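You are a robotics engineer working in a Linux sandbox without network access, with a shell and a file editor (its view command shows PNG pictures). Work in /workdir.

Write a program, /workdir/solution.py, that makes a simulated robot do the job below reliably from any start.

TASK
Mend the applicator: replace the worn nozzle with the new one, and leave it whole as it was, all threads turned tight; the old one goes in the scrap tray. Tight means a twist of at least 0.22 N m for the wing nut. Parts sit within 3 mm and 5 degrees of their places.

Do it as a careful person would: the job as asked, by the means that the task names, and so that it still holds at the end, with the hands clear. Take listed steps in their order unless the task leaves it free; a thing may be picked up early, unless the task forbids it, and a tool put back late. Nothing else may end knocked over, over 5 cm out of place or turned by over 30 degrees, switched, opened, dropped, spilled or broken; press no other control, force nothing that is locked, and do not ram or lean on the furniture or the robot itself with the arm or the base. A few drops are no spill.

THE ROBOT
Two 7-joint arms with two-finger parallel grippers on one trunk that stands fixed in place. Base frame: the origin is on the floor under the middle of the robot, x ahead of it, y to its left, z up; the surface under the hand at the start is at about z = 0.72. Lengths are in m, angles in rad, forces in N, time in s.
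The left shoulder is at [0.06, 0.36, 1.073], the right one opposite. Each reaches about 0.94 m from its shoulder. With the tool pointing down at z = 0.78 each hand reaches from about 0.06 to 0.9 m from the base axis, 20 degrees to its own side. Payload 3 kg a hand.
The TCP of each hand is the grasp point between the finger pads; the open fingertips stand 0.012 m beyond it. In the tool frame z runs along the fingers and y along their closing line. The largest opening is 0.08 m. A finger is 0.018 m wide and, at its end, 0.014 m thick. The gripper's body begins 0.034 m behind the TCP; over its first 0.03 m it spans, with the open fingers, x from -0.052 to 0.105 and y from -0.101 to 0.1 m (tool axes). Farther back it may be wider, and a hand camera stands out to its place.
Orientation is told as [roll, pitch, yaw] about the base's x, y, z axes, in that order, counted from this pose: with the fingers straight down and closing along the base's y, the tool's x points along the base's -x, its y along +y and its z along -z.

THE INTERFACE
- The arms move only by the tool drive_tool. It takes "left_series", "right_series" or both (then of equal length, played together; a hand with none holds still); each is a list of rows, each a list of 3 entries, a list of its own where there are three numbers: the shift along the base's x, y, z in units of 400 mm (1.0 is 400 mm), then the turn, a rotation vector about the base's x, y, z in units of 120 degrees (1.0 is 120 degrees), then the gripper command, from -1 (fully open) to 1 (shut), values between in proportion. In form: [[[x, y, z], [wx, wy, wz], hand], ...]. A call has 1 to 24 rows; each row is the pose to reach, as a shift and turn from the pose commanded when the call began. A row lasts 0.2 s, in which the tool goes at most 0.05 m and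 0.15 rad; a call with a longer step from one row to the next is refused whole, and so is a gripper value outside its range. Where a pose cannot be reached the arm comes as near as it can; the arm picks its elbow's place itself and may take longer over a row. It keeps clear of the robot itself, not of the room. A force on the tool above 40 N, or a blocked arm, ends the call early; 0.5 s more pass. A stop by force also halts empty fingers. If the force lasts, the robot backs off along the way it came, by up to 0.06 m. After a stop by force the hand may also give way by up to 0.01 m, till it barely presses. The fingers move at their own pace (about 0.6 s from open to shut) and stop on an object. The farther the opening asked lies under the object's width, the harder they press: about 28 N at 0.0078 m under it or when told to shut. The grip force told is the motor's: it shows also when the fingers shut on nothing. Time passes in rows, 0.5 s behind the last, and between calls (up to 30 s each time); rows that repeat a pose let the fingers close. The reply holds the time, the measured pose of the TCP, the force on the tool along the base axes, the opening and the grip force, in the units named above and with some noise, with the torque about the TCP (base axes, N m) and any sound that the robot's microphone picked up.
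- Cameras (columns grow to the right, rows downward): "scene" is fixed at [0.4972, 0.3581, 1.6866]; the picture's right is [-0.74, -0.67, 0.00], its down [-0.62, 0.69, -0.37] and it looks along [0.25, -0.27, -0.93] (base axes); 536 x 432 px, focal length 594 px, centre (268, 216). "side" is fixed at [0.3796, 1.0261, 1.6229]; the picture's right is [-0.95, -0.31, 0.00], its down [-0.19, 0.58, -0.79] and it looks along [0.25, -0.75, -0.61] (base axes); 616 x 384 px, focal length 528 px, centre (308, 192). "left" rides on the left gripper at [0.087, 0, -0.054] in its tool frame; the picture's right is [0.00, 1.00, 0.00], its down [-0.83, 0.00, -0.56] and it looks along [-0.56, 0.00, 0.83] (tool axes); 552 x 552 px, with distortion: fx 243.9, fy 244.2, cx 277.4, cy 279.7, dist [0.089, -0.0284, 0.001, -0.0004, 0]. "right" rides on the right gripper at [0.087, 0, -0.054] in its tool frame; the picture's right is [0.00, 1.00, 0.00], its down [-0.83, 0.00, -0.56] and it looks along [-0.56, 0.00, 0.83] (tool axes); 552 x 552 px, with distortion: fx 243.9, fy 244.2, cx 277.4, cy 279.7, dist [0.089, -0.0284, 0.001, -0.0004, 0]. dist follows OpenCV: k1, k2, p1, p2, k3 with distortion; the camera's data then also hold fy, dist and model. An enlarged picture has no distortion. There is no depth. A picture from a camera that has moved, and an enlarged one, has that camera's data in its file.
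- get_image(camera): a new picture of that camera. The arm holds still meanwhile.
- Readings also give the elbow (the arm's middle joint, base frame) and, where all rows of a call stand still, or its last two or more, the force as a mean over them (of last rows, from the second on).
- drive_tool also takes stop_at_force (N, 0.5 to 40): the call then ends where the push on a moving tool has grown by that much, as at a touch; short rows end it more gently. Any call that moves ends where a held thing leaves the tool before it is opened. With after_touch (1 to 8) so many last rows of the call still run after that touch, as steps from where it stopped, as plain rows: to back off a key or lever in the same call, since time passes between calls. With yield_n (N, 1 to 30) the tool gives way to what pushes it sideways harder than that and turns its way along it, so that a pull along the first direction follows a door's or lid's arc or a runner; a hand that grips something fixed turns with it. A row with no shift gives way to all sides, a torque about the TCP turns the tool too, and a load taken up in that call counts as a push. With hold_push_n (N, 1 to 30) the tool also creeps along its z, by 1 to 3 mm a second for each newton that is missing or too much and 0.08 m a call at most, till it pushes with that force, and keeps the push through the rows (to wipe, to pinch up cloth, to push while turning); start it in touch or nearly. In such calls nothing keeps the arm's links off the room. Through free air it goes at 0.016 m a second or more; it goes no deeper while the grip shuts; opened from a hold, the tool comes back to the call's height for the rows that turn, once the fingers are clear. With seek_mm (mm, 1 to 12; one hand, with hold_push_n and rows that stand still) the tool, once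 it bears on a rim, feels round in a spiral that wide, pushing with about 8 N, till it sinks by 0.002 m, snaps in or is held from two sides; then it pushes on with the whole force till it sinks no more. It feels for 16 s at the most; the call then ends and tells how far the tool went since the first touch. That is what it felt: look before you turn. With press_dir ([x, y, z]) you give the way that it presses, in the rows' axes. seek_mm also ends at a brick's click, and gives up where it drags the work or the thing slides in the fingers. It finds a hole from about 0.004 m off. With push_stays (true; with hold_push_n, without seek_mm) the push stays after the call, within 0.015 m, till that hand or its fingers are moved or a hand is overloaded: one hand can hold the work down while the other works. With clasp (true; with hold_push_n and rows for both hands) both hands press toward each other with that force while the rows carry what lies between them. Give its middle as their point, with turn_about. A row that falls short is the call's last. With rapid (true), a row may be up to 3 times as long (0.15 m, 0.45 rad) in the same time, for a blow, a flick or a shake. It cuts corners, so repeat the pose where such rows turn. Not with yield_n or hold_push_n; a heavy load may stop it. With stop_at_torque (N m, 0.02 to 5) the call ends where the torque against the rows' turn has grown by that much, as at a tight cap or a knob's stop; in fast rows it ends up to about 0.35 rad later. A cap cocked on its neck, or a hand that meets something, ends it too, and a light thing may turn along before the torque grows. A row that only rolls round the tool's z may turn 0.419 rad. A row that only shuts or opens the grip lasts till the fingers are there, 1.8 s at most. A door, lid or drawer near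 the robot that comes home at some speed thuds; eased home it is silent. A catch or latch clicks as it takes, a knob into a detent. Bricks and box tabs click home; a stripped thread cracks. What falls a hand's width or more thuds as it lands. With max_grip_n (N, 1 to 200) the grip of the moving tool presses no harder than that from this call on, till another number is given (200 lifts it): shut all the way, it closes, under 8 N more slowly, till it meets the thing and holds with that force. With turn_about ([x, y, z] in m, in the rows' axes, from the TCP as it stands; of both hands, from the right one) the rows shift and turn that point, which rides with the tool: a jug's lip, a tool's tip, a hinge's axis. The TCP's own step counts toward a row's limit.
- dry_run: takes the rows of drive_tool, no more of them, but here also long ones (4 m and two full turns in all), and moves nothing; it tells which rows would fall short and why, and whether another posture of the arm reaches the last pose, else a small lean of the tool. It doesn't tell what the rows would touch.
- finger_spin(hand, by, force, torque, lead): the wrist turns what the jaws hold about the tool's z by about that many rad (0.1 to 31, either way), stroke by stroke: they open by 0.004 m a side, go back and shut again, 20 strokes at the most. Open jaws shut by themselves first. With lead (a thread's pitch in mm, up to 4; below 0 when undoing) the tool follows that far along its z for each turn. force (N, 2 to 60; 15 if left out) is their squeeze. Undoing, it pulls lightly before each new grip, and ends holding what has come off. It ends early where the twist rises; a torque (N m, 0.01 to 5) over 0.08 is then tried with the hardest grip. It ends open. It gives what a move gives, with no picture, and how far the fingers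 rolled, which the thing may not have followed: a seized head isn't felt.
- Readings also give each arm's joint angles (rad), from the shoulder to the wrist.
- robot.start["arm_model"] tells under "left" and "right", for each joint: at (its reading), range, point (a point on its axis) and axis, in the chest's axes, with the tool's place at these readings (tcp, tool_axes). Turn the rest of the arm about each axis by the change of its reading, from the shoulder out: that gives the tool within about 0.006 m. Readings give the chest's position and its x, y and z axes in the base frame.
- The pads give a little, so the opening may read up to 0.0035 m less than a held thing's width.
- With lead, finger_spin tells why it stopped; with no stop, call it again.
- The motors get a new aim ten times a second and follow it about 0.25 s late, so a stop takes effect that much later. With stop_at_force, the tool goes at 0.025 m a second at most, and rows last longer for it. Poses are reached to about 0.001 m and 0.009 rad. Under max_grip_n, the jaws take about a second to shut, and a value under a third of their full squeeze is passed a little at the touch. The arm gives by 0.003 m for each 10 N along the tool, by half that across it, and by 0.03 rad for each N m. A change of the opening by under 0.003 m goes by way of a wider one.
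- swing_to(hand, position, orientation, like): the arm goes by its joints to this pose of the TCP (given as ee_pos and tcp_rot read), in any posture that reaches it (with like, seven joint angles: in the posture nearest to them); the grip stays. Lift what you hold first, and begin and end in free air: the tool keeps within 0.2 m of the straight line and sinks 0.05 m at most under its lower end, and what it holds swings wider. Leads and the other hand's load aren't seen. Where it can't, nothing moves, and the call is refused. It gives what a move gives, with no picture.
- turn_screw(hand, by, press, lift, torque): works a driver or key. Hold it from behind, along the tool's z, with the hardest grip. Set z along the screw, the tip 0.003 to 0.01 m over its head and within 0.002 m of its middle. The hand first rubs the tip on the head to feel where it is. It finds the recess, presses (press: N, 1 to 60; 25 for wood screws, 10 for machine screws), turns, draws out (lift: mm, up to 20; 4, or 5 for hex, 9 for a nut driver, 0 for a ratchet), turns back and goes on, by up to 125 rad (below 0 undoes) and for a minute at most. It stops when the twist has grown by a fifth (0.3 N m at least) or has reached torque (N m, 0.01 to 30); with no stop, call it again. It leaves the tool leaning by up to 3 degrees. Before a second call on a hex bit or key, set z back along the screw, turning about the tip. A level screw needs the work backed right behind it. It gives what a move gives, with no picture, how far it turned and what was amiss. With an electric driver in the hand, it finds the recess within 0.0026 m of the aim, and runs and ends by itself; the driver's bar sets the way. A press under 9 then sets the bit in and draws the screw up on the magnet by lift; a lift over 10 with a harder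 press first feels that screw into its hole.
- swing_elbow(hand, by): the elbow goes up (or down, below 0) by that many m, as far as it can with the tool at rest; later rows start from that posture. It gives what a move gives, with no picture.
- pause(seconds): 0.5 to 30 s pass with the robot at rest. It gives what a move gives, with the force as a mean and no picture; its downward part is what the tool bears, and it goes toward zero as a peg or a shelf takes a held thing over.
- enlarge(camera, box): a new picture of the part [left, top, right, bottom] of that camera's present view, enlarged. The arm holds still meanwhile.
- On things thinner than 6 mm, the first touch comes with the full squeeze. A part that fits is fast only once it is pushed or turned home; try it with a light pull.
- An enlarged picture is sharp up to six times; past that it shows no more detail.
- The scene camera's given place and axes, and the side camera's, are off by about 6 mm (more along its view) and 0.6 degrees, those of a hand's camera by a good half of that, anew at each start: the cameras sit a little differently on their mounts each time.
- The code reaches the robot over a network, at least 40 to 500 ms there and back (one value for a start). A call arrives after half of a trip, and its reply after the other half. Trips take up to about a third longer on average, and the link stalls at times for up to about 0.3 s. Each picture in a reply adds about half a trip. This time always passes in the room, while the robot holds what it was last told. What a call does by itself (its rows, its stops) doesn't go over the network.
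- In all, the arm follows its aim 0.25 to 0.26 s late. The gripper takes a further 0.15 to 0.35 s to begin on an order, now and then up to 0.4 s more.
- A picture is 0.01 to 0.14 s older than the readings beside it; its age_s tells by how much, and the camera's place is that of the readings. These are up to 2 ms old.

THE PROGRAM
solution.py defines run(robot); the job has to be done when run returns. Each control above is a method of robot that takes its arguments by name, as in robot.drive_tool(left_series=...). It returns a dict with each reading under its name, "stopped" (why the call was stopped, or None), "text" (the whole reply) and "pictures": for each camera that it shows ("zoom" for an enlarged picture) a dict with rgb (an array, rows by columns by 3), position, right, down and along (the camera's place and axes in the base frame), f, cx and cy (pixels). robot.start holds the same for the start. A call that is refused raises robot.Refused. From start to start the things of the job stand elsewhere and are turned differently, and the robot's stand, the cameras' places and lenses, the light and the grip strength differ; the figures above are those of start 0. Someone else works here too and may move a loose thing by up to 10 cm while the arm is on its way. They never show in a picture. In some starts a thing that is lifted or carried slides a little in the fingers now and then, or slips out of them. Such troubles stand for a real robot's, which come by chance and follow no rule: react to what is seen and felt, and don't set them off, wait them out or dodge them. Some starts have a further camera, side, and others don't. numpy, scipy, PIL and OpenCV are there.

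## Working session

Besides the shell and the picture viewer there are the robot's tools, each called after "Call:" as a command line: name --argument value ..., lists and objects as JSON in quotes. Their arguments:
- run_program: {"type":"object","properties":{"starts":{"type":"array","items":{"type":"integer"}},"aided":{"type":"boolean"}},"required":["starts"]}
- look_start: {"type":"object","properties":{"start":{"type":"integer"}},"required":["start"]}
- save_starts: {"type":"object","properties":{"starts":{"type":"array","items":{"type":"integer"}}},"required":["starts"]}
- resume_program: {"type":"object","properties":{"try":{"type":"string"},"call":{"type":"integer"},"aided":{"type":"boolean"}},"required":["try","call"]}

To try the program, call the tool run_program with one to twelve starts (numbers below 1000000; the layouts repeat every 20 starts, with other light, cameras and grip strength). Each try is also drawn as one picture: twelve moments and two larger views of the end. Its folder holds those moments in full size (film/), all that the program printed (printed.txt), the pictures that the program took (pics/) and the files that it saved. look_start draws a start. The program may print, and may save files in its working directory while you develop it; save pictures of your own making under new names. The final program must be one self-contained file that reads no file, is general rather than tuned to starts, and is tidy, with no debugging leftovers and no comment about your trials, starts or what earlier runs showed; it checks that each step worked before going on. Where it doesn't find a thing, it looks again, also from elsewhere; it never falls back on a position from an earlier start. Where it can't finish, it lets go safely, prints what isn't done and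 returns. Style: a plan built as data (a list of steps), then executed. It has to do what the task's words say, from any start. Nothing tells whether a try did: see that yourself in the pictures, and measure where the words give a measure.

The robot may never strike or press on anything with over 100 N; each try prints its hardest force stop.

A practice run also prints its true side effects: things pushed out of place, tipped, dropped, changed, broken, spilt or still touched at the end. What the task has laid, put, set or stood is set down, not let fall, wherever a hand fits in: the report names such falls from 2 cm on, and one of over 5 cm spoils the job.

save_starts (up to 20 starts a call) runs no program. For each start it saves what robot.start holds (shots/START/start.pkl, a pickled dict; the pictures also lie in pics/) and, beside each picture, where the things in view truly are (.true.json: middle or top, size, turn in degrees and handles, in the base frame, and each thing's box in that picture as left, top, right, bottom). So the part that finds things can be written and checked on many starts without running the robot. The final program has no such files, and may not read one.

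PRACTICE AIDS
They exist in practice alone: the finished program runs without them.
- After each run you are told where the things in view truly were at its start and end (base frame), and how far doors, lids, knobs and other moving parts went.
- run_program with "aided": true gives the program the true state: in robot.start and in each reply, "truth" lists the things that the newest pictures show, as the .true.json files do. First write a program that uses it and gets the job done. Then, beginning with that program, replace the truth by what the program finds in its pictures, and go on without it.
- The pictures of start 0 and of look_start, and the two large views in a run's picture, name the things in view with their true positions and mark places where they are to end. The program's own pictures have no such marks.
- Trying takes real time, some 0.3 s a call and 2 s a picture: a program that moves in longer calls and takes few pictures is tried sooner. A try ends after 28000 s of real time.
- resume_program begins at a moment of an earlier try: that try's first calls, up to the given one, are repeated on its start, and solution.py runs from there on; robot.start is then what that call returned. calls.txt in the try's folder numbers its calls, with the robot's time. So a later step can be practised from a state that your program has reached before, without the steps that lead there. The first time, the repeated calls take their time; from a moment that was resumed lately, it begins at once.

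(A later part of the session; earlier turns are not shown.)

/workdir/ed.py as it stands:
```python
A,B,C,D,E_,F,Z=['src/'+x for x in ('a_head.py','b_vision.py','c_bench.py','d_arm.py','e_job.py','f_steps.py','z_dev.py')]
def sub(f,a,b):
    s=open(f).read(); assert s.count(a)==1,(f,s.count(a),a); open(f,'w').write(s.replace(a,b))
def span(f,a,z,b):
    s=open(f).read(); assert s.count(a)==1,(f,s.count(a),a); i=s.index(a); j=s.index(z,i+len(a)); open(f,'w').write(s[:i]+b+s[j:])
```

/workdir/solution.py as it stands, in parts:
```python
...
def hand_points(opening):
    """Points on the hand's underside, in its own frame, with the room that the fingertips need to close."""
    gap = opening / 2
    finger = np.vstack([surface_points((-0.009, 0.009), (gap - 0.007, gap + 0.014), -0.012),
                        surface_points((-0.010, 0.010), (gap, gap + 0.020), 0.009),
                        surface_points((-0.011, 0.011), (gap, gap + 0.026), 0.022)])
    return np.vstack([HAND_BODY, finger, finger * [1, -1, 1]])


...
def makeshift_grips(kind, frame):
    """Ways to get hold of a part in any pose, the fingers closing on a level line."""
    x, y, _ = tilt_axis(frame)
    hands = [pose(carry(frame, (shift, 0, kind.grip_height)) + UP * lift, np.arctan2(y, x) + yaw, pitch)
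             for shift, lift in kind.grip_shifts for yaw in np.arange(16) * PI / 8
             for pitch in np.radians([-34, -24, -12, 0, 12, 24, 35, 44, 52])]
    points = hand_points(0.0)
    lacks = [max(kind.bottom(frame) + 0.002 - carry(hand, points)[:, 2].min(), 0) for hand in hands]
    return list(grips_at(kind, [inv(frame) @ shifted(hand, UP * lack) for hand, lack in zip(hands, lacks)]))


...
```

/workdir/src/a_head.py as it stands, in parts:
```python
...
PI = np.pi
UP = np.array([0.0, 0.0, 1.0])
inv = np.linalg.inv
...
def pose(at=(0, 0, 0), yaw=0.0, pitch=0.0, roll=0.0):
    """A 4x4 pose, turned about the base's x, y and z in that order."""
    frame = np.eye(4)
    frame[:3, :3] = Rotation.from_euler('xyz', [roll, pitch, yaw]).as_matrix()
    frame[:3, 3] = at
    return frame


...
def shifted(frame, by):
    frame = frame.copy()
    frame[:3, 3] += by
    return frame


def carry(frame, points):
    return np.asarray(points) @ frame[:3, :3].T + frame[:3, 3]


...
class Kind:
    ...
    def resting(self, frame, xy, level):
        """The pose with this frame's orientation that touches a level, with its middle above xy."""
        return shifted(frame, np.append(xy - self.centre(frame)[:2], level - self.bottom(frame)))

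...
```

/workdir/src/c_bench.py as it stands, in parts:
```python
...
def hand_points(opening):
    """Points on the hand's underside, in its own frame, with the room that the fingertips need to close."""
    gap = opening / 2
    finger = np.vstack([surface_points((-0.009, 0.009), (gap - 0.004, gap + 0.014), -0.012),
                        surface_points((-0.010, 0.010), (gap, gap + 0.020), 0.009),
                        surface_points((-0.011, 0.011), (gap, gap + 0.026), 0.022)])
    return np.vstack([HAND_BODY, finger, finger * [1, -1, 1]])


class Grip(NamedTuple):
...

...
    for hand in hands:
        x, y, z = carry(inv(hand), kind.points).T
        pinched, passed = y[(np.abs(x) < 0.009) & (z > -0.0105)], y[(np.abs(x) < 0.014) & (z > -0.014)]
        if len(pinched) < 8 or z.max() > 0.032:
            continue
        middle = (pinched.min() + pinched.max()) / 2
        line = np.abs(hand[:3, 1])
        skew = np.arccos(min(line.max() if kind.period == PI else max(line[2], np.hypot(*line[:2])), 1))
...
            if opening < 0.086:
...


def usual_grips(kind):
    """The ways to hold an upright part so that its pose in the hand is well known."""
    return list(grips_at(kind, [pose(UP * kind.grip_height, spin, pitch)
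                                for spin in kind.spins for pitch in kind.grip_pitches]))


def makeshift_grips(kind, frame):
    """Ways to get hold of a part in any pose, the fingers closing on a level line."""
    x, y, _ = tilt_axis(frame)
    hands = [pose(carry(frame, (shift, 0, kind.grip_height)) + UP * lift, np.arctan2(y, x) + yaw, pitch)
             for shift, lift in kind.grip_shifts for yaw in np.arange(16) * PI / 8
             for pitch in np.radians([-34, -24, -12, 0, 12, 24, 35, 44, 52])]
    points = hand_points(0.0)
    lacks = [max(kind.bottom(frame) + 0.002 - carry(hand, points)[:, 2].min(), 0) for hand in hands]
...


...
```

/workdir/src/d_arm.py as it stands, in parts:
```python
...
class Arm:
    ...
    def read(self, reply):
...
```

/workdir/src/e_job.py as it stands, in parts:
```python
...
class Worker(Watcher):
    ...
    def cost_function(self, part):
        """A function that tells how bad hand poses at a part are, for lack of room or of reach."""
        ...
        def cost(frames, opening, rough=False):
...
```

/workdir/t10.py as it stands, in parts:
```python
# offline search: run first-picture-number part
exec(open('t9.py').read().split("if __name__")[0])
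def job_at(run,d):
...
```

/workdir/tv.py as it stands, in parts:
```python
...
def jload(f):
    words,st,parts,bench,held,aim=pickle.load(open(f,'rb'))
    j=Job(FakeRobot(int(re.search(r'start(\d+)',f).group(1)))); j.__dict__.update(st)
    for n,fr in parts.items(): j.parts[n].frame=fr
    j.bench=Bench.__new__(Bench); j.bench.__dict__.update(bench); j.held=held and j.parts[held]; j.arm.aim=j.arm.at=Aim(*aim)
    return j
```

```bash
cd /workdir && cat > e2.py <<'EOF'
exec(open('ed.py').read())
span(C,'def grips_at(','def usual_grips','''def grips_at(kind, hands, plays=(0.017,)):
    """The Grips for these hand poses in a part's frame, the fingers being wider than the part by one of the plays."""
    for hand in hands:
        x, y, z = carry(inv(hand), kind.points).T
        pinched, passed = y[(np.abs(x) < 0.009) & (z > -0.0105)], y[(np.abs(x) < 0.014) & (z > -0.014)]
        if len(pinched) < 8 or z.max() > 0.032:
            continue
        middle = (pinched.min() + pinched.max()) / 2
        line = np.abs(hand[:3, 1])
        skew = np.arccos(min(line.max() if kind.period == PI else max(line[2], np.hypot(*line[:2])), 1))
        extra = 4 * skew + 3 * line[2] + 25 * abs(hand[0, 3]) + 100 * max(0.006 - z.max(), 0)
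        for play in plays:
            opening = 2 * np.abs(passed - middle).max() + play
            if opening < 0.086:
                yield Grip(hand @ pose((0, middle, 0)), np.ptp(pinched), min(opening, 0.08), extra + 150 * (0.017 - play))


''')
sub(C,'''    return list(grips_at(kind, [inv(frame) @ shifted(hand, UP * lack) for hand, lack in zip(hands, lacks)]))''','''    hands = [inv(frame) @ shifted(hand, UP * lack) for hand, lack in zip(hands, lacks)]
    return list(grips_at(kind, hands, (0.017, 0.007)))''')
sub(C,"(gap - 0.007, gap + 0.014)","(gap - 0.004, gap + 0.014)")
EOF
python e2.py; cat > dead.py <<'EOF'
exec(open("t10.py").read().rsplit("if __name__",1)[0])
j=jload('runs/029_start9/state026.pkl'); name=sys.argv[1]; roll=float(sys.argv[2]); p=j.parts[name]; kind=p.kind
xs=np.arange(0.54,0.92,0.02); ys=np.arange(-0.16,0.44,0.02); cost=j.cost_function(p)
XY=np.array([(x,y,0) for x in xs for y in ys]); res=[]
for yaw in (0,0.8,1.6,2.4,3.9,5.5):
    f=kind.resting(pose(yaw=yaw,roll=roll),np.zeros(2),j.level); best=np.full(len(XY),99.)
    for g in makeshift_grips(kind,f):
        F_=np.repeat((f@g.frame)[None],len(XY),0); F_[:,:3,3]+=XY
        r=g.extra+cost(F_,g.opening,rough=True); k=np.flatnonzero(r<np.minimum(best,8+g.extra))
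        if len(k): best[k]=np.minimum(best[k],g.extra+cost(F_[k],g.opening))
    res.append(best)
bad=(np.array(res)>9.5).sum(0).reshape(len(xs),len(ys))
print('     '+''.join(f'{y:<10.2f}' for y in ys[::5]))
for x,r in zip(xs,bad): print(f'{x:.2f} '+' '.join('.' if b==0 else str(b) for b in r))
EOF
time python dead.py "right nut" 1.5708
```

```text
     -0.16     -0.06     0.04      0.14      0.24      0.34      
0.54 . . . . . . . . . . . . . . . . . . . . . . . . . . . . . .
0.56 . . . . . . . . . . . . . . . . . . 5 2 . . . . . . . . . .
0.58 . . . . . . . . . . . . . . . . . 3 6 6 4 . . . . . . . . .
0.60 . . . . . . . . . . . . . . . . 3 5 6 6 6 1 . . . . 2 2 4 3
0.62 . . . . . . . . . . . . . . . . 4 6 6 6 6 3 . . . . . 2 3 5
0.64 . . . 2 . . . . . . . . . . . . 3 6 6 6 5 2 . . . 3 6 4 5 6
0.66 . . . . . 1 . . 3 . . . . . . . 4 6 6 6 6 2 . . . 1 6 6 4 6
0.68 . . . . 2 2 4 . . 3 . . . . 3 4 6 6 6 6 6 5 6 6 3 2 2 6 6 6
0.70 . 2 1 6 . . . 2 . . . . . 1 4 6 6 6 6 6 6 6 6 6 . . . 5 6 6
0.72 1 2 1 4 . . . 5 4 2 . . 2 3 5 6 6 6 6 6 6 6 6 6 5 5 6 6 6 6
0.74 6 4 6 . 2 1 . 4 . 1 . . 3 6 6 6 6 6 6 6 6 6 6 6 6 2 1 3 3 3
0.76 6 6 6 5 6 6 2 . . 3 . . 5 6 6 6 6 6 6 6 6 6 6 6 6 3 3 1 . .
0.78 6 6 6 6 6 6 4 3 3 . 2 . 3 6 6 6 6 6 6 6 6 6 6 6 6 4 5 1 . .
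0.80 6 6 6 6 5 6 6 6 . . . . 6 6 6 6 6 6 6 6 6 6 6 6 6 6 6 6 6 6
0.82 6 6 6 6 6 6 6 6 . . . . 1 4 6 6 6 4 2 3 5 5 6 5 6 6 6 6 6 6
0.84 6 6 6 6 6 6 6 5 4 3 . . . . 1 4 6 6 6 6 6 1 2 4 6 6 6 6 6 6
0.86 6 6 6 6 6 6 6 6 6 3 . . . . 1 5 6 5 4 3 6 . 2 6 6 6 6 6 6 6
0.88 6 6 6 6 6 6 6 6 6 6 6 6 5 5 6 6 6 4 4 3 6 3 6 6 6 6 6 6 6 6
0.90 6 6 6 6 6 6 6 6 6 6 6 6 6 6 6 6 6 6 6 6 5 6 6 6 6 6 6 6 6 6
real	0m25.519s
user	0m25.602s
sys	0m0.149s
```

```bash
cd /workdir && wc -l src/*.py && cat build.sh && cat src/a_head.py src/b_vision.py
```

```text
  215 src/a_head.py
  320 src/b_vision.py
  128 src/c_bench.py
  165 src/d_arm.py
  460 src/e_job.py
  431 src/f_steps.py
  133 src/z_dev.py
 1852 total
#!/bin/bash
cd /workdir
if [ "$1" = dev ]; then cat src/[a-z]_*.py $2 > solution.py; else cat src/[a-y]_*.py > solution.py; fi
python -c "import ast;ast.parse(open('solution.py').read())" && wc -l solution.py
"""Replace the worn nozzle of the mortar applicator and put the old one in the scrap tray.

The left hand does the work. Its camera is calibrated on the blue clamp plate; every part is
found by fitting its outline to the pictures, and every move is checked against a height map
of the bench. PLAN, at the end of the file, lists the steps.
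"""
from contextlib import suppress
from dataclasses import dataclass, field, replace
from functools import cached_property
from typing import NamedTuple

import cv2
import numpy as np
from scipy import ndimage
from scipy.optimize import least_squares
from scipy.spatial import ConvexHull
from scipy.spatial.transform import Rotation

PI = np.pi
UP = np.array([0.0, 0.0, 1.0])
inv = np.linalg.inv


class Trouble(Exception):
    """A step could not be carried out."""


class OutOfReach(Trouble):
    """The hand fell short of its aim without meeting anything."""


# ---------------------------------------------------------------- poses and shapes

def pose(at=(0, 0, 0), yaw=0.0, pitch=0.0, roll=0.0):
    """A 4x4 pose, turned about the base's x, y and z in that order."""
    frame = np.eye(4)
    frame[:3, :3] = Rotation.from_euler('xyz', [roll, pitch, yaw]).as_matrix()
    frame[:3, 3] = at
    return frame


def nudge(change):
    """The pose for a shift (first three numbers) and a rotation vector (last three)."""
    frame = np.eye(4)
    frame[:3, :3] = cv2.Rodrigues(np.array(change[3:6], float))[0]
    frame[:3, 3] = change[:3]
    return frame


def shifted(frame, by):
    frame = frame.copy()
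    frame[:3, 3] += by
    return frame


def carry(frame, points):
    return np.asarray(points) @ frame[:3, :3].T + frame[:3, 3]


def heading(frame):
    """The yaw of a frame, taken from its y axis (for the hand: the closing line)."""
    return float(np.arctan2(-frame[0, 1], frame[1, 1]))


def lean(frame):
    """The angle between a frame's z axis and the vertical."""
    return float(np.arccos(np.clip(frame[2, 2], -1, 1)))


def tilt_axis(frame):
    """The level line about which a frame is tipped; its x axis if it is upright or upside down."""
    axis = np.cross(UP, frame[:3, 2]) if 1e-6 < lean(frame) < 2.8 else frame[:3, 0] * [1, 1, 0]
    return axis / np.linalg.norm(axis)


def tilted(frame, tilt):
    """The orientation of a frame that is tipped on or back until it leans by tilt."""
    return nudge([0, 0, 0, *tilt_axis(frame) * (tilt - lean(frame))]) @ shifted(frame, -frame[:3, 3])


def wrap(angle, period=2 * PI):
    return (angle + period / 2) % period - period / 2


def apart(a, b):
    """The level distance between two poses."""
    return float(np.linalg.norm(a[:2, 3] - b[:2, 3]))


def box(xs, ys, zs):
    return np.array([(x, y, z) for x in xs for y in ys for z in zs], float)


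def turned(*profile, centre=(0.0, 0.0)):
    """The corners of a convex turned body given by (z, radius) pairs."""
    angles = np.linspace(0, 2 * PI, 28, endpoint=False)
    return np.array([(centre[0] + r * np.cos(a), centre[1] + r * np.sin(a), z)
                     for z, r in profile for a in angles])


def rounded_box(half_x, half_y, radius, zs):
    return np.vstack([turned(*[(z, radius) for z in zs], centre=(sx * (half_x - radius), sy * (half_y - radius)))
                      for sx in (-1, 1) for sy in (-1, 1)])


# ---------------------------------------------------------------- the parts

# A shape is a list of convex pieces. Its frame stands on the middle of its underside, with x
# along the plate's length or the nut's wings. The applicator's frame is that of the seated plate.
PLATE = [box((-0.072, 0.072), (-0.026, 0.026), (0, 0.012))]
NOZZLE = [turned((0, 0.013), (0.0095, 0.013)),
          turned((0.0095, 0.025), (0.0155, 0.025)),
          turned((0.0155, 0.016), (0.042, 0.016), (0.061, 0.0104))]
NUT = [turned((0, 0.009), (0.0235, 0.009)),
       box((-0.0185, 0.0185), (-0.0037, 0.0037), (0.010, 0.0255))]
TRAY = [rounded_box(0.060, 0.065, 0.008, (0, 0.030))]
TRAY_WALLS = ([box((side * 0.057, side * 0.060), (-0.065, 0.065), (0, 0.030)) for side in (-1, 1)]
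              + [box((-0.060, 0.060), (side * 0.062, side * 0.065), (0, 0.030)) for side in (-1, 1)])

BENCH_ABOUT = 0.72      # height of the bench, until it has been measured
PLATE_SEAT = 0.068      # the seated plate's underside above the bench
NOZZLE_SEAT = -0.015    # the following heights count from there
BODY_TOP = -0.006
NUT_SEAT = 0.012
STUD_TOP = 0.026
STUD_SPAN = 0.056       # from the middle to each stud
TRAY_FLOOR = 0.004      # above the bench
THREAD_LEAD = 0.00125 / (2 * PI)    # a nut's rise for each radian

BODY = [box((-0.072, 0.072), (-0.032, 0.032), (-0.018, BODY_TOP)),
        box((-0.055, 0.055), (-0.045, 0.045), (-PLATE_SEAT, -0.058)),
        turned((-PLATE_SEAT, 0.028), (-0.018, 0.028)),
        box((-0.018, 0.018), (0, 0.068), (-0.056, -0.020))]
STUDS = [turned((BODY_TOP, 0.004), (STUD_TOP, 0.004), centre=(side * STUD_SPAN, 0)) for side in (-1, 1)]


@dataclass(frozen=True, eq=False)
class Kind:
    """How a kind of part looks, lies and is held."""
    shape: list
    colour: str
    rests: tuple = (0.0,)       # tilts about its x axis at which it can lie on the bench
    rights_from: float = 0.22   # the tilt from which it falls back on its foot
    period: float = PI          # the turn about its axis after which it looks the same
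    grip_height: float = 0.0    # the TCP above its underside
    grip_pitches: tuple = (0.0,)
    grip_shifts: tuple = ((0.0, 0.0), (0.0, 0.007))     # along its x and upward: where else it can be gripped
    slips: tuple = ()           # the ways of sliding between the pads that its picture tells
    creases: tuple = ()         # faces at whose rim the colour ends when the next face is in shade

    @cached_property
    def corners(self):
        return np.vstack(self.shape)

    @cached_property
    def points(self):
        """Its corners, and points all through it."""
        grid = box(*[np.linspace(low, high, 2 + int((high - low) / 0.004))
                     for low, high in zip(self.corners.min(0), self.corners.max(0))])
        faces = [ConvexHull(piece).equations for piece in self.shape]
        inside = np.any([(grid @ face[:, :3].T + face[:, 3]).max(1) < 1e-6 for face in faces], axis=0)
        return np.vstack([self.corners, grid[inside]])

    @property
    def middle(self):
        return self.corners[:, 2].max() / 2 * UP

    @property
    def spins(self):
        """The turns about its axis that make no difference."""
        return np.arange(0, 2 * PI - 1e-6, self.period)

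    def centre(self, frame):
        return carry(frame, self.middle)

    def bottom(self, frame):
        return carry(frame, self.corners)[:, 2].min()

    def resting(self, frame, xy, level):
        """The pose with this frame's orientation that touches a level, with its middle above xy."""
        return shifted(frame, np.append(xy - self.centre(frame)[:2], level - self.bottom(frame)))

    def settled(self, frame, level):
        """The pose nearest to this one in which it rests on a level."""
        rest = min(self.rests, key=lambda rest: abs(rest - lean(frame)))
        return self.resting(tilted(frame, rest), self.centre(frame)[:2], level)

    def like(self, frame, other):
        """Of the poses that look the same as this one, the nearest to the other."""
        spins = self.spins if self.period == PI else np.radians(np.arange(360))
        return max((frame @ pose(yaw=spin) for spin in spins), key=lambda spun: (spun[:3, :3] * other[:3, :3]).sum())


@dataclass(eq=False)
class Part:
    name: str
    kind: Kind
    frame: np.ndarray = None    # where it is or, if it is lost, where it was last
    lost: bool = False
    awkward: list = field(default_factory=list)     # poses in which it could not be gripped as usual


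# Which of the shifts (0 to 2) and turns (3 to 5) a fit may change.
LEVEL, SHIFTS, FREE = (0, 1, 5), (0, 1, 2), (0, 1, 2, 3, 4, 5)
ALONG_PADS, ACROSS_PADS, IN_PADS, ON_AXIS = (0,), (0, 2), (0, 2, 4), (2, 5)

NOZZLE_PITCHES = tuple(np.radians(np.arange(-60, 61, 7.5)))
NOZZLE_CREASES = (turned((0.0155, 0.025)), turned((0.061, 0.0104)))
NOZZLE_RESTS = (0.0, 0.64, 1.876)
CLAMP_PLATE = Kind(PLATE, 'blue', rights_from=1.1, grip_height=0.014, slips=IN_PADS, creases=(PLATE[0][1::2],),
                   grip_shifts=tuple((shift, 0.0) for shift in (0.0, -0.03, 0.03, -0.058, 0.058)))
WING_NUT = Kind(NUT, 'black', (0.0, PI / 2, PI), grip_height=0.019, slips=ON_AXIS)
WORN_NOZZLE = Kind(NOZZLE, 'grey', NOZZLE_RESTS, period=PI / 12, grip_height=0.034, grip_pitches=NOZZLE_PITCHES)
NEW_NOZZLE = replace(WORN_NOZZLE, colour='orange', slips=ACROSS_PADS, creases=NOZZLE_CREASES)
SCRAP_TRAY = Kind(TRAY, 'red')


# ---------------------------------------------------------------- pictures

# The rules take a pixel's redness, blueness and lightness (logarithms, counted from the bench
# top's), and whether the applicator's steel lies behind it.
COLOURS = {
    'wood': lambda red, blue, light, steel:
        (np.abs(red + 0.3 * blue) < 0.08) & between(blue, -0.22, 0.10) & (light > -0.7),
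    'blue': lambda red, blue, light, steel: blue - red > 0.85,
    'orange': lambda red, blue, light, steel: (red > 0.28) & yellowish(red, blue, light),
    'red': lambda red, blue, light, steel: (red > 0.42) & ~yellowish(red, blue, light),
    'black': lambda red, blue, light, steel:
        between(blue, np.minimum(0.185 + 0.25 * light, 0.19), 0.35 - 0.35 * light.clip(max=0))
        & (red < 0.3) & (~steel | (light < -0.75)),
    'grey': lambda red, blue, light, steel:
        between(blue - 0.05 * light, 0.07, np.where(steel, 0.19, 0.35)) & between(red, -0.22, 0.38) & (light < 0.2),
}


def between(values, low, high):
    return (values > low) & (values < high)


def yellowish(red, blue, light):
    return blue < np.minimum(-0.12 + 0.25 * light, 0.4 - red).clip(-0.8, -0.12)


def bench_colour(picture):
    """The colour of the bench top, which fills much of this picture."""
    pixels = cv2.blur(picture['rgb'].astype(np.float32), (5, 5))[::4, ::4].reshape(-1, 3) + 1
    red, green, blue = np.log(pixels).T
    tan = pixels[between(red - green, 0.05, 0.35) & between(green - blue, 0.12, 0.5) & (green > np.percentile(green, 40))]
    tints = np.log(tan[:, ::2] / tan[:, 1:2])
    return np.median(tan[np.linalg.norm(tints - np.median(tints, axis=0), axis=1) < 0.06], axis=0)


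def finger_pieces(opening):
    """The two fingers in the hand's frame (origin at the TCP, z back toward the wrist)."""
    gap = opening / 2
    finger = np.vstack([box((-0.009, 0.009), (gap, gap + 0.014), (-0.012, 0.009)),
                        box((-0.011, 0.011), (gap + 0.004, gap + 0.026), (0.036,))])
    return [finger, finger * [1, -1, 1]]


def camera_frame(picture):
    """The pose that a picture gives for its camera."""
    axes = np.column_stack([picture[name] for name in ('right', 'down', 'along')])
    frame = pose(picture['position'])
    frame[:3, :3] = Rotation.from_matrix(axes).as_matrix()
    return frame


def widened(mask, pixels):
    return cv2.dilate(mask.astype(np.uint8), cv2.getStructuringElement(cv2.MORPH_ELLIPSE, (2 * pixels + 1,) * 2)) > 0


def borders(mask):
    return cv2.findContours(mask.astype(np.uint8), cv2.RETR_EXTERNAL, cv2.CHAIN_APPROX_NONE)[0]


def filled(mask):
    return cv2.drawContours(np.zeros(mask.shape, np.uint8), borders(mask), -1, 1, cv2.FILLED) > 0


class View:
    """One picture of the hand camera, and what can be measured in it."""

    def __init__(self, picture, mount, correction, opening, wood):
        self.sharp = (picture['rgb'] * (120 / wood)).astype(np.float32)
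        red, green, blue = np.moveaxis(np.log(cv2.GaussianBlur(self.sharp, (0, 0), 0.8) / 120 + 0.04), 2, 0)
        self.tones = red - green, blue - green, np.maximum(np.maximum(red, green), blue)
        self.size = red.shape
        self.steel = np.zeros(self.size, bool)
        self.focal = np.array([picture['f'], picture.get('fy', picture['f'])])
        self.centre = np.array([picture['cx'], picture['cy']]) - 0.5
        self.dist = np.array(picture.get('dist', np.zeros(5)), float)
        self.told = camera_frame(picture)
        self.hand, self.opening = self.told @ inv(mount), opening
        self.masks, self.lookalikes = {}, {}
        self.correct(correction)

    def correct(self, correction):
        """Apply the camera's correction and mark the pixels that the hand itself hides."""
        self.camera = self.told @ correction
        self.blind = np.ones(self.size, bool)
        self.blind[3:-3, 3:-3] = False
        self.blind |= self.draw(finger_pieces(self.opening), self.hand, grow=4)
        self.blind[int(self.project(carry(self.hand, [(-0.010, 0, 0.033)]))[0, 1]):] = True

    def project(self, points):
        local = (np.asarray(points) - self.camera[:3, 3]) @ self.camera[:3, :3]
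        x, y = (local[:, :2] / np.maximum(local[:, 2:], 1e-3)).T
        k1, k2, p1, p2, k3 = self.dist
        r2 = np.minimum(x * x + y * y, 2.8)
        radial = 1 + r2 * (k1 + r2 * (k2 + r2 * k3))
        bent = np.column_stack([x * radial + 2 * p1 * x * y + p2 * (r2 + 2 * x * x),
                                y * radial + p1 * (r2 + 2 * y * y) + 2 * p2 * x * y])
        return np.clip(bent * self.focal + self.centre, -5000, 5000)

    def distance(self, point):
        """How far a point is from the camera; a metre more if it is out of sight."""
        return np.linalg.norm(point - self.camera[:3, 3]) + 1 - self.at(~self.blind, [point])[0]

    def straighten(self, pixels):
        """Pixels as points on the ideal image plane at distance 1."""
        matrix = np.array([[self.focal[0], 0, self.centre[0]], [0, self.focal[1], self.centre[1]], [0, 0, 1]])
        return cv2.undistortPoints(np.array(pixels, float).reshape(-1, 1, 2), matrix, self.dist).reshape(-1, 2)

    def draw(self, shape, frame, grow=0):
        """The pixels that a shape covers, with a rim of so many more."""
        canvas = np.zeros(self.size, np.uint8)
        for piece in shape:
            hull = cv2.convexHull(np.round(self.project(carry(frame, piece)) * 16).astype(np.int32))
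            cv2.fillConvexPoly(canvas, hull, 1, shift=4)
            if grow:
                cv2.polylines(canvas, [hull], True, 1, thickness=2 * grow, shift=4)
        return canvas > 0

    def at(self, mask, points):
        """A mask's values where these points show; zero outside the picture."""
        cols, rows = np.round(self.project(points)).astype(int).T
        inside = between(rows, -1, self.size[0]) & between(cols, -1, self.size[1])
        return mask[rows * inside, cols * inside] * inside

    def cover(self, solids, kind, frame):
        """The pixels where these (shape, frame) pairs may hide a part."""
        pieces = [carry(where, piece) for shape, where in solids for piece in shape]
        eye, farthest = self.camera[:3, 3], kind.centre(frame)
        return self.draw([piece for piece in pieces if piece[:, 2].max() > kind.bottom(frame) + 0.003
                          and np.min((piece - farthest) @ (farthest - eye)) < 0], np.eye(4), grow=1)

    def blind_to(self, colour):
        """The pixels that tell nothing about a colour: the hand's, and those of known things that resemble it."""
        return self.blind | self.lookalikes.get(colour, False)

    def mask(self, colour):
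        """The pixels of a colour, without specks."""
        if colour not in self.masks:
            found = COLOURS[colour](*self.tones, self.steel).astype(np.uint8)
            found = cv2.morphologyEx(found, cv2.MORPH_CLOSE, np.ones((3, 3)))
            self.masks[colour] = cv2.morphologyEx(found, cv2.MORPH_OPEN, np.ones((3, 3))) > 0
        return self.masks[colour] & ~self.blind_to(colour)

    def edge(self, kind, frame, reach, most=240):
        """Straightened points on the border of a part's colour near its outline, finer than a pixel."""
        near = self.draw(kind.shape, frame, grow=reach)
        contours = [c[:, 0] for c in borders(self.mask(kind.colour) & near) if len(c) >= 12]
        if not contours:
            return np.zeros((0, 2))
        points = np.vstack(contours)
        along = np.vstack([np.roll(c, -3, axis=0) - np.roll(c, 3, axis=0) for c in contours])
        keep = np.flatnonzero(~widened(self.blind_to(kind.colour) | ~near, 2)[points[:, 1], points[:, 0]] & along.any(1))
        if len(keep) < 8:
            return np.zeros((0, 2))
        keep = keep[::1 + len(keep) // most]
        outward = along[keep, ::-1] * [-1, 1] / np.linalg.norm(along[keep], axis=1, keepdims=True)
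        points = points[keep] + 0.5 * outward
        steps = np.linspace(-2.5, 2.5, 11)
        for _ in range(2):
            across = (points[:, None] + steps[:, None] * outward[:, None]).astype(np.float32)
            profile = cv2.remap(self.sharp, across[..., 0], across[..., 1], cv2.INTER_LINEAR)
            contrast = profile[:, :1] - profile[:, -1:]
            share = ((profile - profile[:, -1:]) * contrast).sum(2) / ((contrast ** 2).sum(2) + 1)
            width = (share[:, 1:] + share[:, :-1]).sum(1) / 2 * (steps[1] - steps[0])
            points += np.clip(steps[0] + width, -1.2, 1.2)[:, None] * outward
        return self.straighten(points)

    def gaps(self, edge, kind, frame, camera=None):
        """How far, in pixels, straightened edge points lie from a part's outline or nearest crease."""
        camera = self.camera if camera is None else camera

        def outside(piece):
            local = (carry(frame, piece) - camera[:3, 3]) @ camera[:3, :3]
            flat = local[:, :2] / np.maximum(local[:, 2:], 5e-3)
            hull = flat[cv2.convexHull(flat.astype(np.float32), returnPoints=False)[:, 0]]
            sides = np.roll(hull, -1, axis=0) - hull
            normals = sides[:, ::-1] * [1, -1] / (np.linalg.norm(sides, axis=1, keepdims=True) + 1e-12)
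            return (edge @ normals.T - (hull * normals).sum(1)).max(1)

        gaps = np.min([outside(piece) for piece in kind.shape], axis=0)
        for other in map(outside, kind.creases):
            gaps = np.where(np.abs(other) < np.abs(gaps), other, gaps)
        return gaps * self.focal[0]


# ---------------------------------------------------------------- finding parts

TYPICAL_CHANGE = np.array([0.001] * 3 + [0.03] * 3)


def fit(kind, frame, views, axes=LEVEL, yaw=0.0):
    """Move a pose along the given axes (level ones, turned by yaw) until its outline fits the views."""
    axes = list(axes)
    for reach, tolerance in ((16, 4.0), (7, 0.8)):
        edges = [view.edge(kind, frame, reach) for view in views]
        about = pose(kind.centre(frame), yaw)
        local = inv(about) @ frame

        def moved(steps):
            change = np.zeros(6)
            change[axes] = steps * TYPICAL_CHANGE[axes]
            return about @ nudge(change) @ local

        def misfit(steps):
            return np.concatenate([view.gaps(edge, kind, moved(steps)) for view, edge in zip(views, edges)]
                                  + [0.3 * steps])

        frame = moved(least_squares(misfit, np.zeros(len(axes)), loss='cauchy', f_scale=tolerance, max_nfev=15).x)
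    return frame


def roughness(kind, frame, views):
    """How far, in pixels, the colour's border lies from a pose's outline; strays count little."""
    gaps = np.concatenate([view.gaps(view.edge(kind, frame, 16), kind, frame) for view in views])
    return float(np.minimum(np.abs(gaps), 3.0).mean()) if len(gaps) > 20 else 3.0


def agreement(kind, frame, views, solids=()):
    """The overlap (0 to 1) of a pose's outline with the part's colour; less if little of it is in sight."""
    both = either = in_sight = 0
    for view in views:
        clear = ~view.blind_to(kind.colour)
        share = view.at(clear, carry(frame, kind.points[::5])).mean()
        if share < 0.2:
            continue
        drawn = view.draw(kind.shape, frame) & clear
        near = view.draw(kind.shape, frame, grow=3 + int(0.2 * np.sqrt(drawn.sum())))
        seen = filled(view.mask(kind.colour) & near) & clear
        unhidden = drawn & (seen | ~view.cover(solids, kind, frame))
        both += np.count_nonzero(drawn & seen)
        either += np.count_nonzero(unhidden | seen)
        in_sight += share * unhidden.sum() / max(drawn.sum(), 1)
    return both / max(either, 100) * min(in_sight / min(0.45 * len(views), 1.3), 1)


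def seen_in_hand(kind, frame, view, axes):
    """A gripped part's pose: the expected one, unless the picture plainly shows it elsewhere."""
    starts = [shifted(frame, view.hand[:3, 0] * off) for off in ((-0.004, 0.0, 0.004) if 0 in axes else (0.0,))]
    best = min((fit(kind, start, [view], axes, heading(view.hand)) for start in starts),
               key=lambda other: roughness(kind, other, [view]))
    plainly = roughness(kind, best, [view]) < 0.75 * roughness(kind, frame, [view]) - 0.1
    near = np.linalg.norm(kind.centre(best) - kind.centre(frame)) < 0.02
    return best if plainly and near else frame


SPACE = np.stack(np.mgrid[0.46:0.98:0.006, -0.40:0.56:0.006, 0.004:0.15:0.006], axis=-1) + BENCH_ABOUT * UP


def clumps(kind, views, solids, empty):
    """The middles of the likeliest places, in the empty part of SPACE, where the views show a part's colour."""
    points, votes = SPACE[empty], np.zeros(empty.shape)
    for view in views:
        shown = widened(filled(view.mask(kind.colour)), 1)
        unknown = np.any([view.blind_to(kind.colour)] + [view.draw(shape, frame) for shape, frame in solids], axis=0)
        votes[empty] += view.at(np.where(shown, 1, np.where(unknown, 0, -2)), points)
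    votes = np.clip(votes - 1, 0, 3)
    radius = np.linalg.norm(kind.corners - kind.middle, axis=1).max()
    for _ in range(4):
        density = ndimage.gaussian_filter(votes, radius / 0.018, mode='constant')
        if density.max() < 0.01:
            return
        centre = SPACE.reshape(-1, 3)[density.argmax()]
        for _ in range(3):
            ball = np.linalg.norm(SPACE - centre, axis=3) < 1.2 * radius
            centre = np.average(SPACE[ball], axis=0, weights=votes[ball] + 1e-6)
        votes[ball] = 0
        yield centre


def guesses(kind, views, centre, rests):
    """For each way of lying, a few poses at this centre that start from the one most filled with colour."""
    def filling(frame):
        return sum(view.at(view.mask(kind.colour), carry(frame, kind.points[::3])).mean() for view in views)

    for rest in rests:
        yaws = np.arange(0, 2 * PI if 0 < rest < PI else kind.period, PI / 8)
        frames = [pose(centre, yaw, roll=rest) @ pose(-kind.middle) for yaw in yaws]
        yield from frames[np.argmax([filling(frame) for frame in frames]) % 4::4]


def locate(kind, views, solids, level, centre, fallen):
    """(agreement, pose) pairs, best first, for a part near a centre.

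    A part that has not fallen stands upright on the level; a fallen one may lie anyhow and on anything.
    """
    def scored(frames, doubt=0.0):
        return best_first((agreement(kind, frame, views, solids) - doubt, frame) for frame in frames)

    frames = guesses(kind, views, centre, kind.rests if fallen else (0.0,))
    if not fallen:
        return scored(fit(kind, frame, views) for _, frame in scored(kind.settled(f, level) for f in frames)[:2])
    loose = scored(fit(kind, frame, views, FREE) for _, frame in scored(frames))
    loose = scored((fit(kind, fit(kind, frame, views, FREE), views, FREE) for _, frame in loose[:4]), 0.035)
    return best_first(loose + scored(fit(kind, kind.settled(frame, level), views) for _, frame in loose) + scored(
        (fit(kind, kind.settled(frame, kind.bottom(frame)), views, (0, 1, 2, 5)) for _, frame in loose), 0.02))


def best_first(pairs):
    return sorted(pairs, key=lambda pair: -pair[0])


def calibrate(views, plate):
    """The plate's pose at its known height, and the camera's correction, from views all round it."""
    edges = [view.edge(CLAMP_PLATE, plate, 14, most=400) for view in views]
    scale = np.array([0.001, 0.001, 0.01] + [0.001] * 3 + [0.004] * 3)

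    def poses(steps):
        x, y, yaw, *correction = steps * scale
        return plate @ pose((x, y, 0), yaw), nudge(correction)

    def misfit(steps):
        frame, correction = poses(steps)
        return np.concatenate([view.gaps(edge, CLAMP_PLATE, frame, view.told @ correction)
                               for view, edge in zip(views, edges)] + [0.3 * steps[3:]])

    steps = np.zeros(9)
    for tolerance in (4.0, 1.0, 0.4):
        steps = least_squares(misfit, steps, loss='cauchy', f_scale=tolerance, max_nfev=30).x
    return poses(steps)
```

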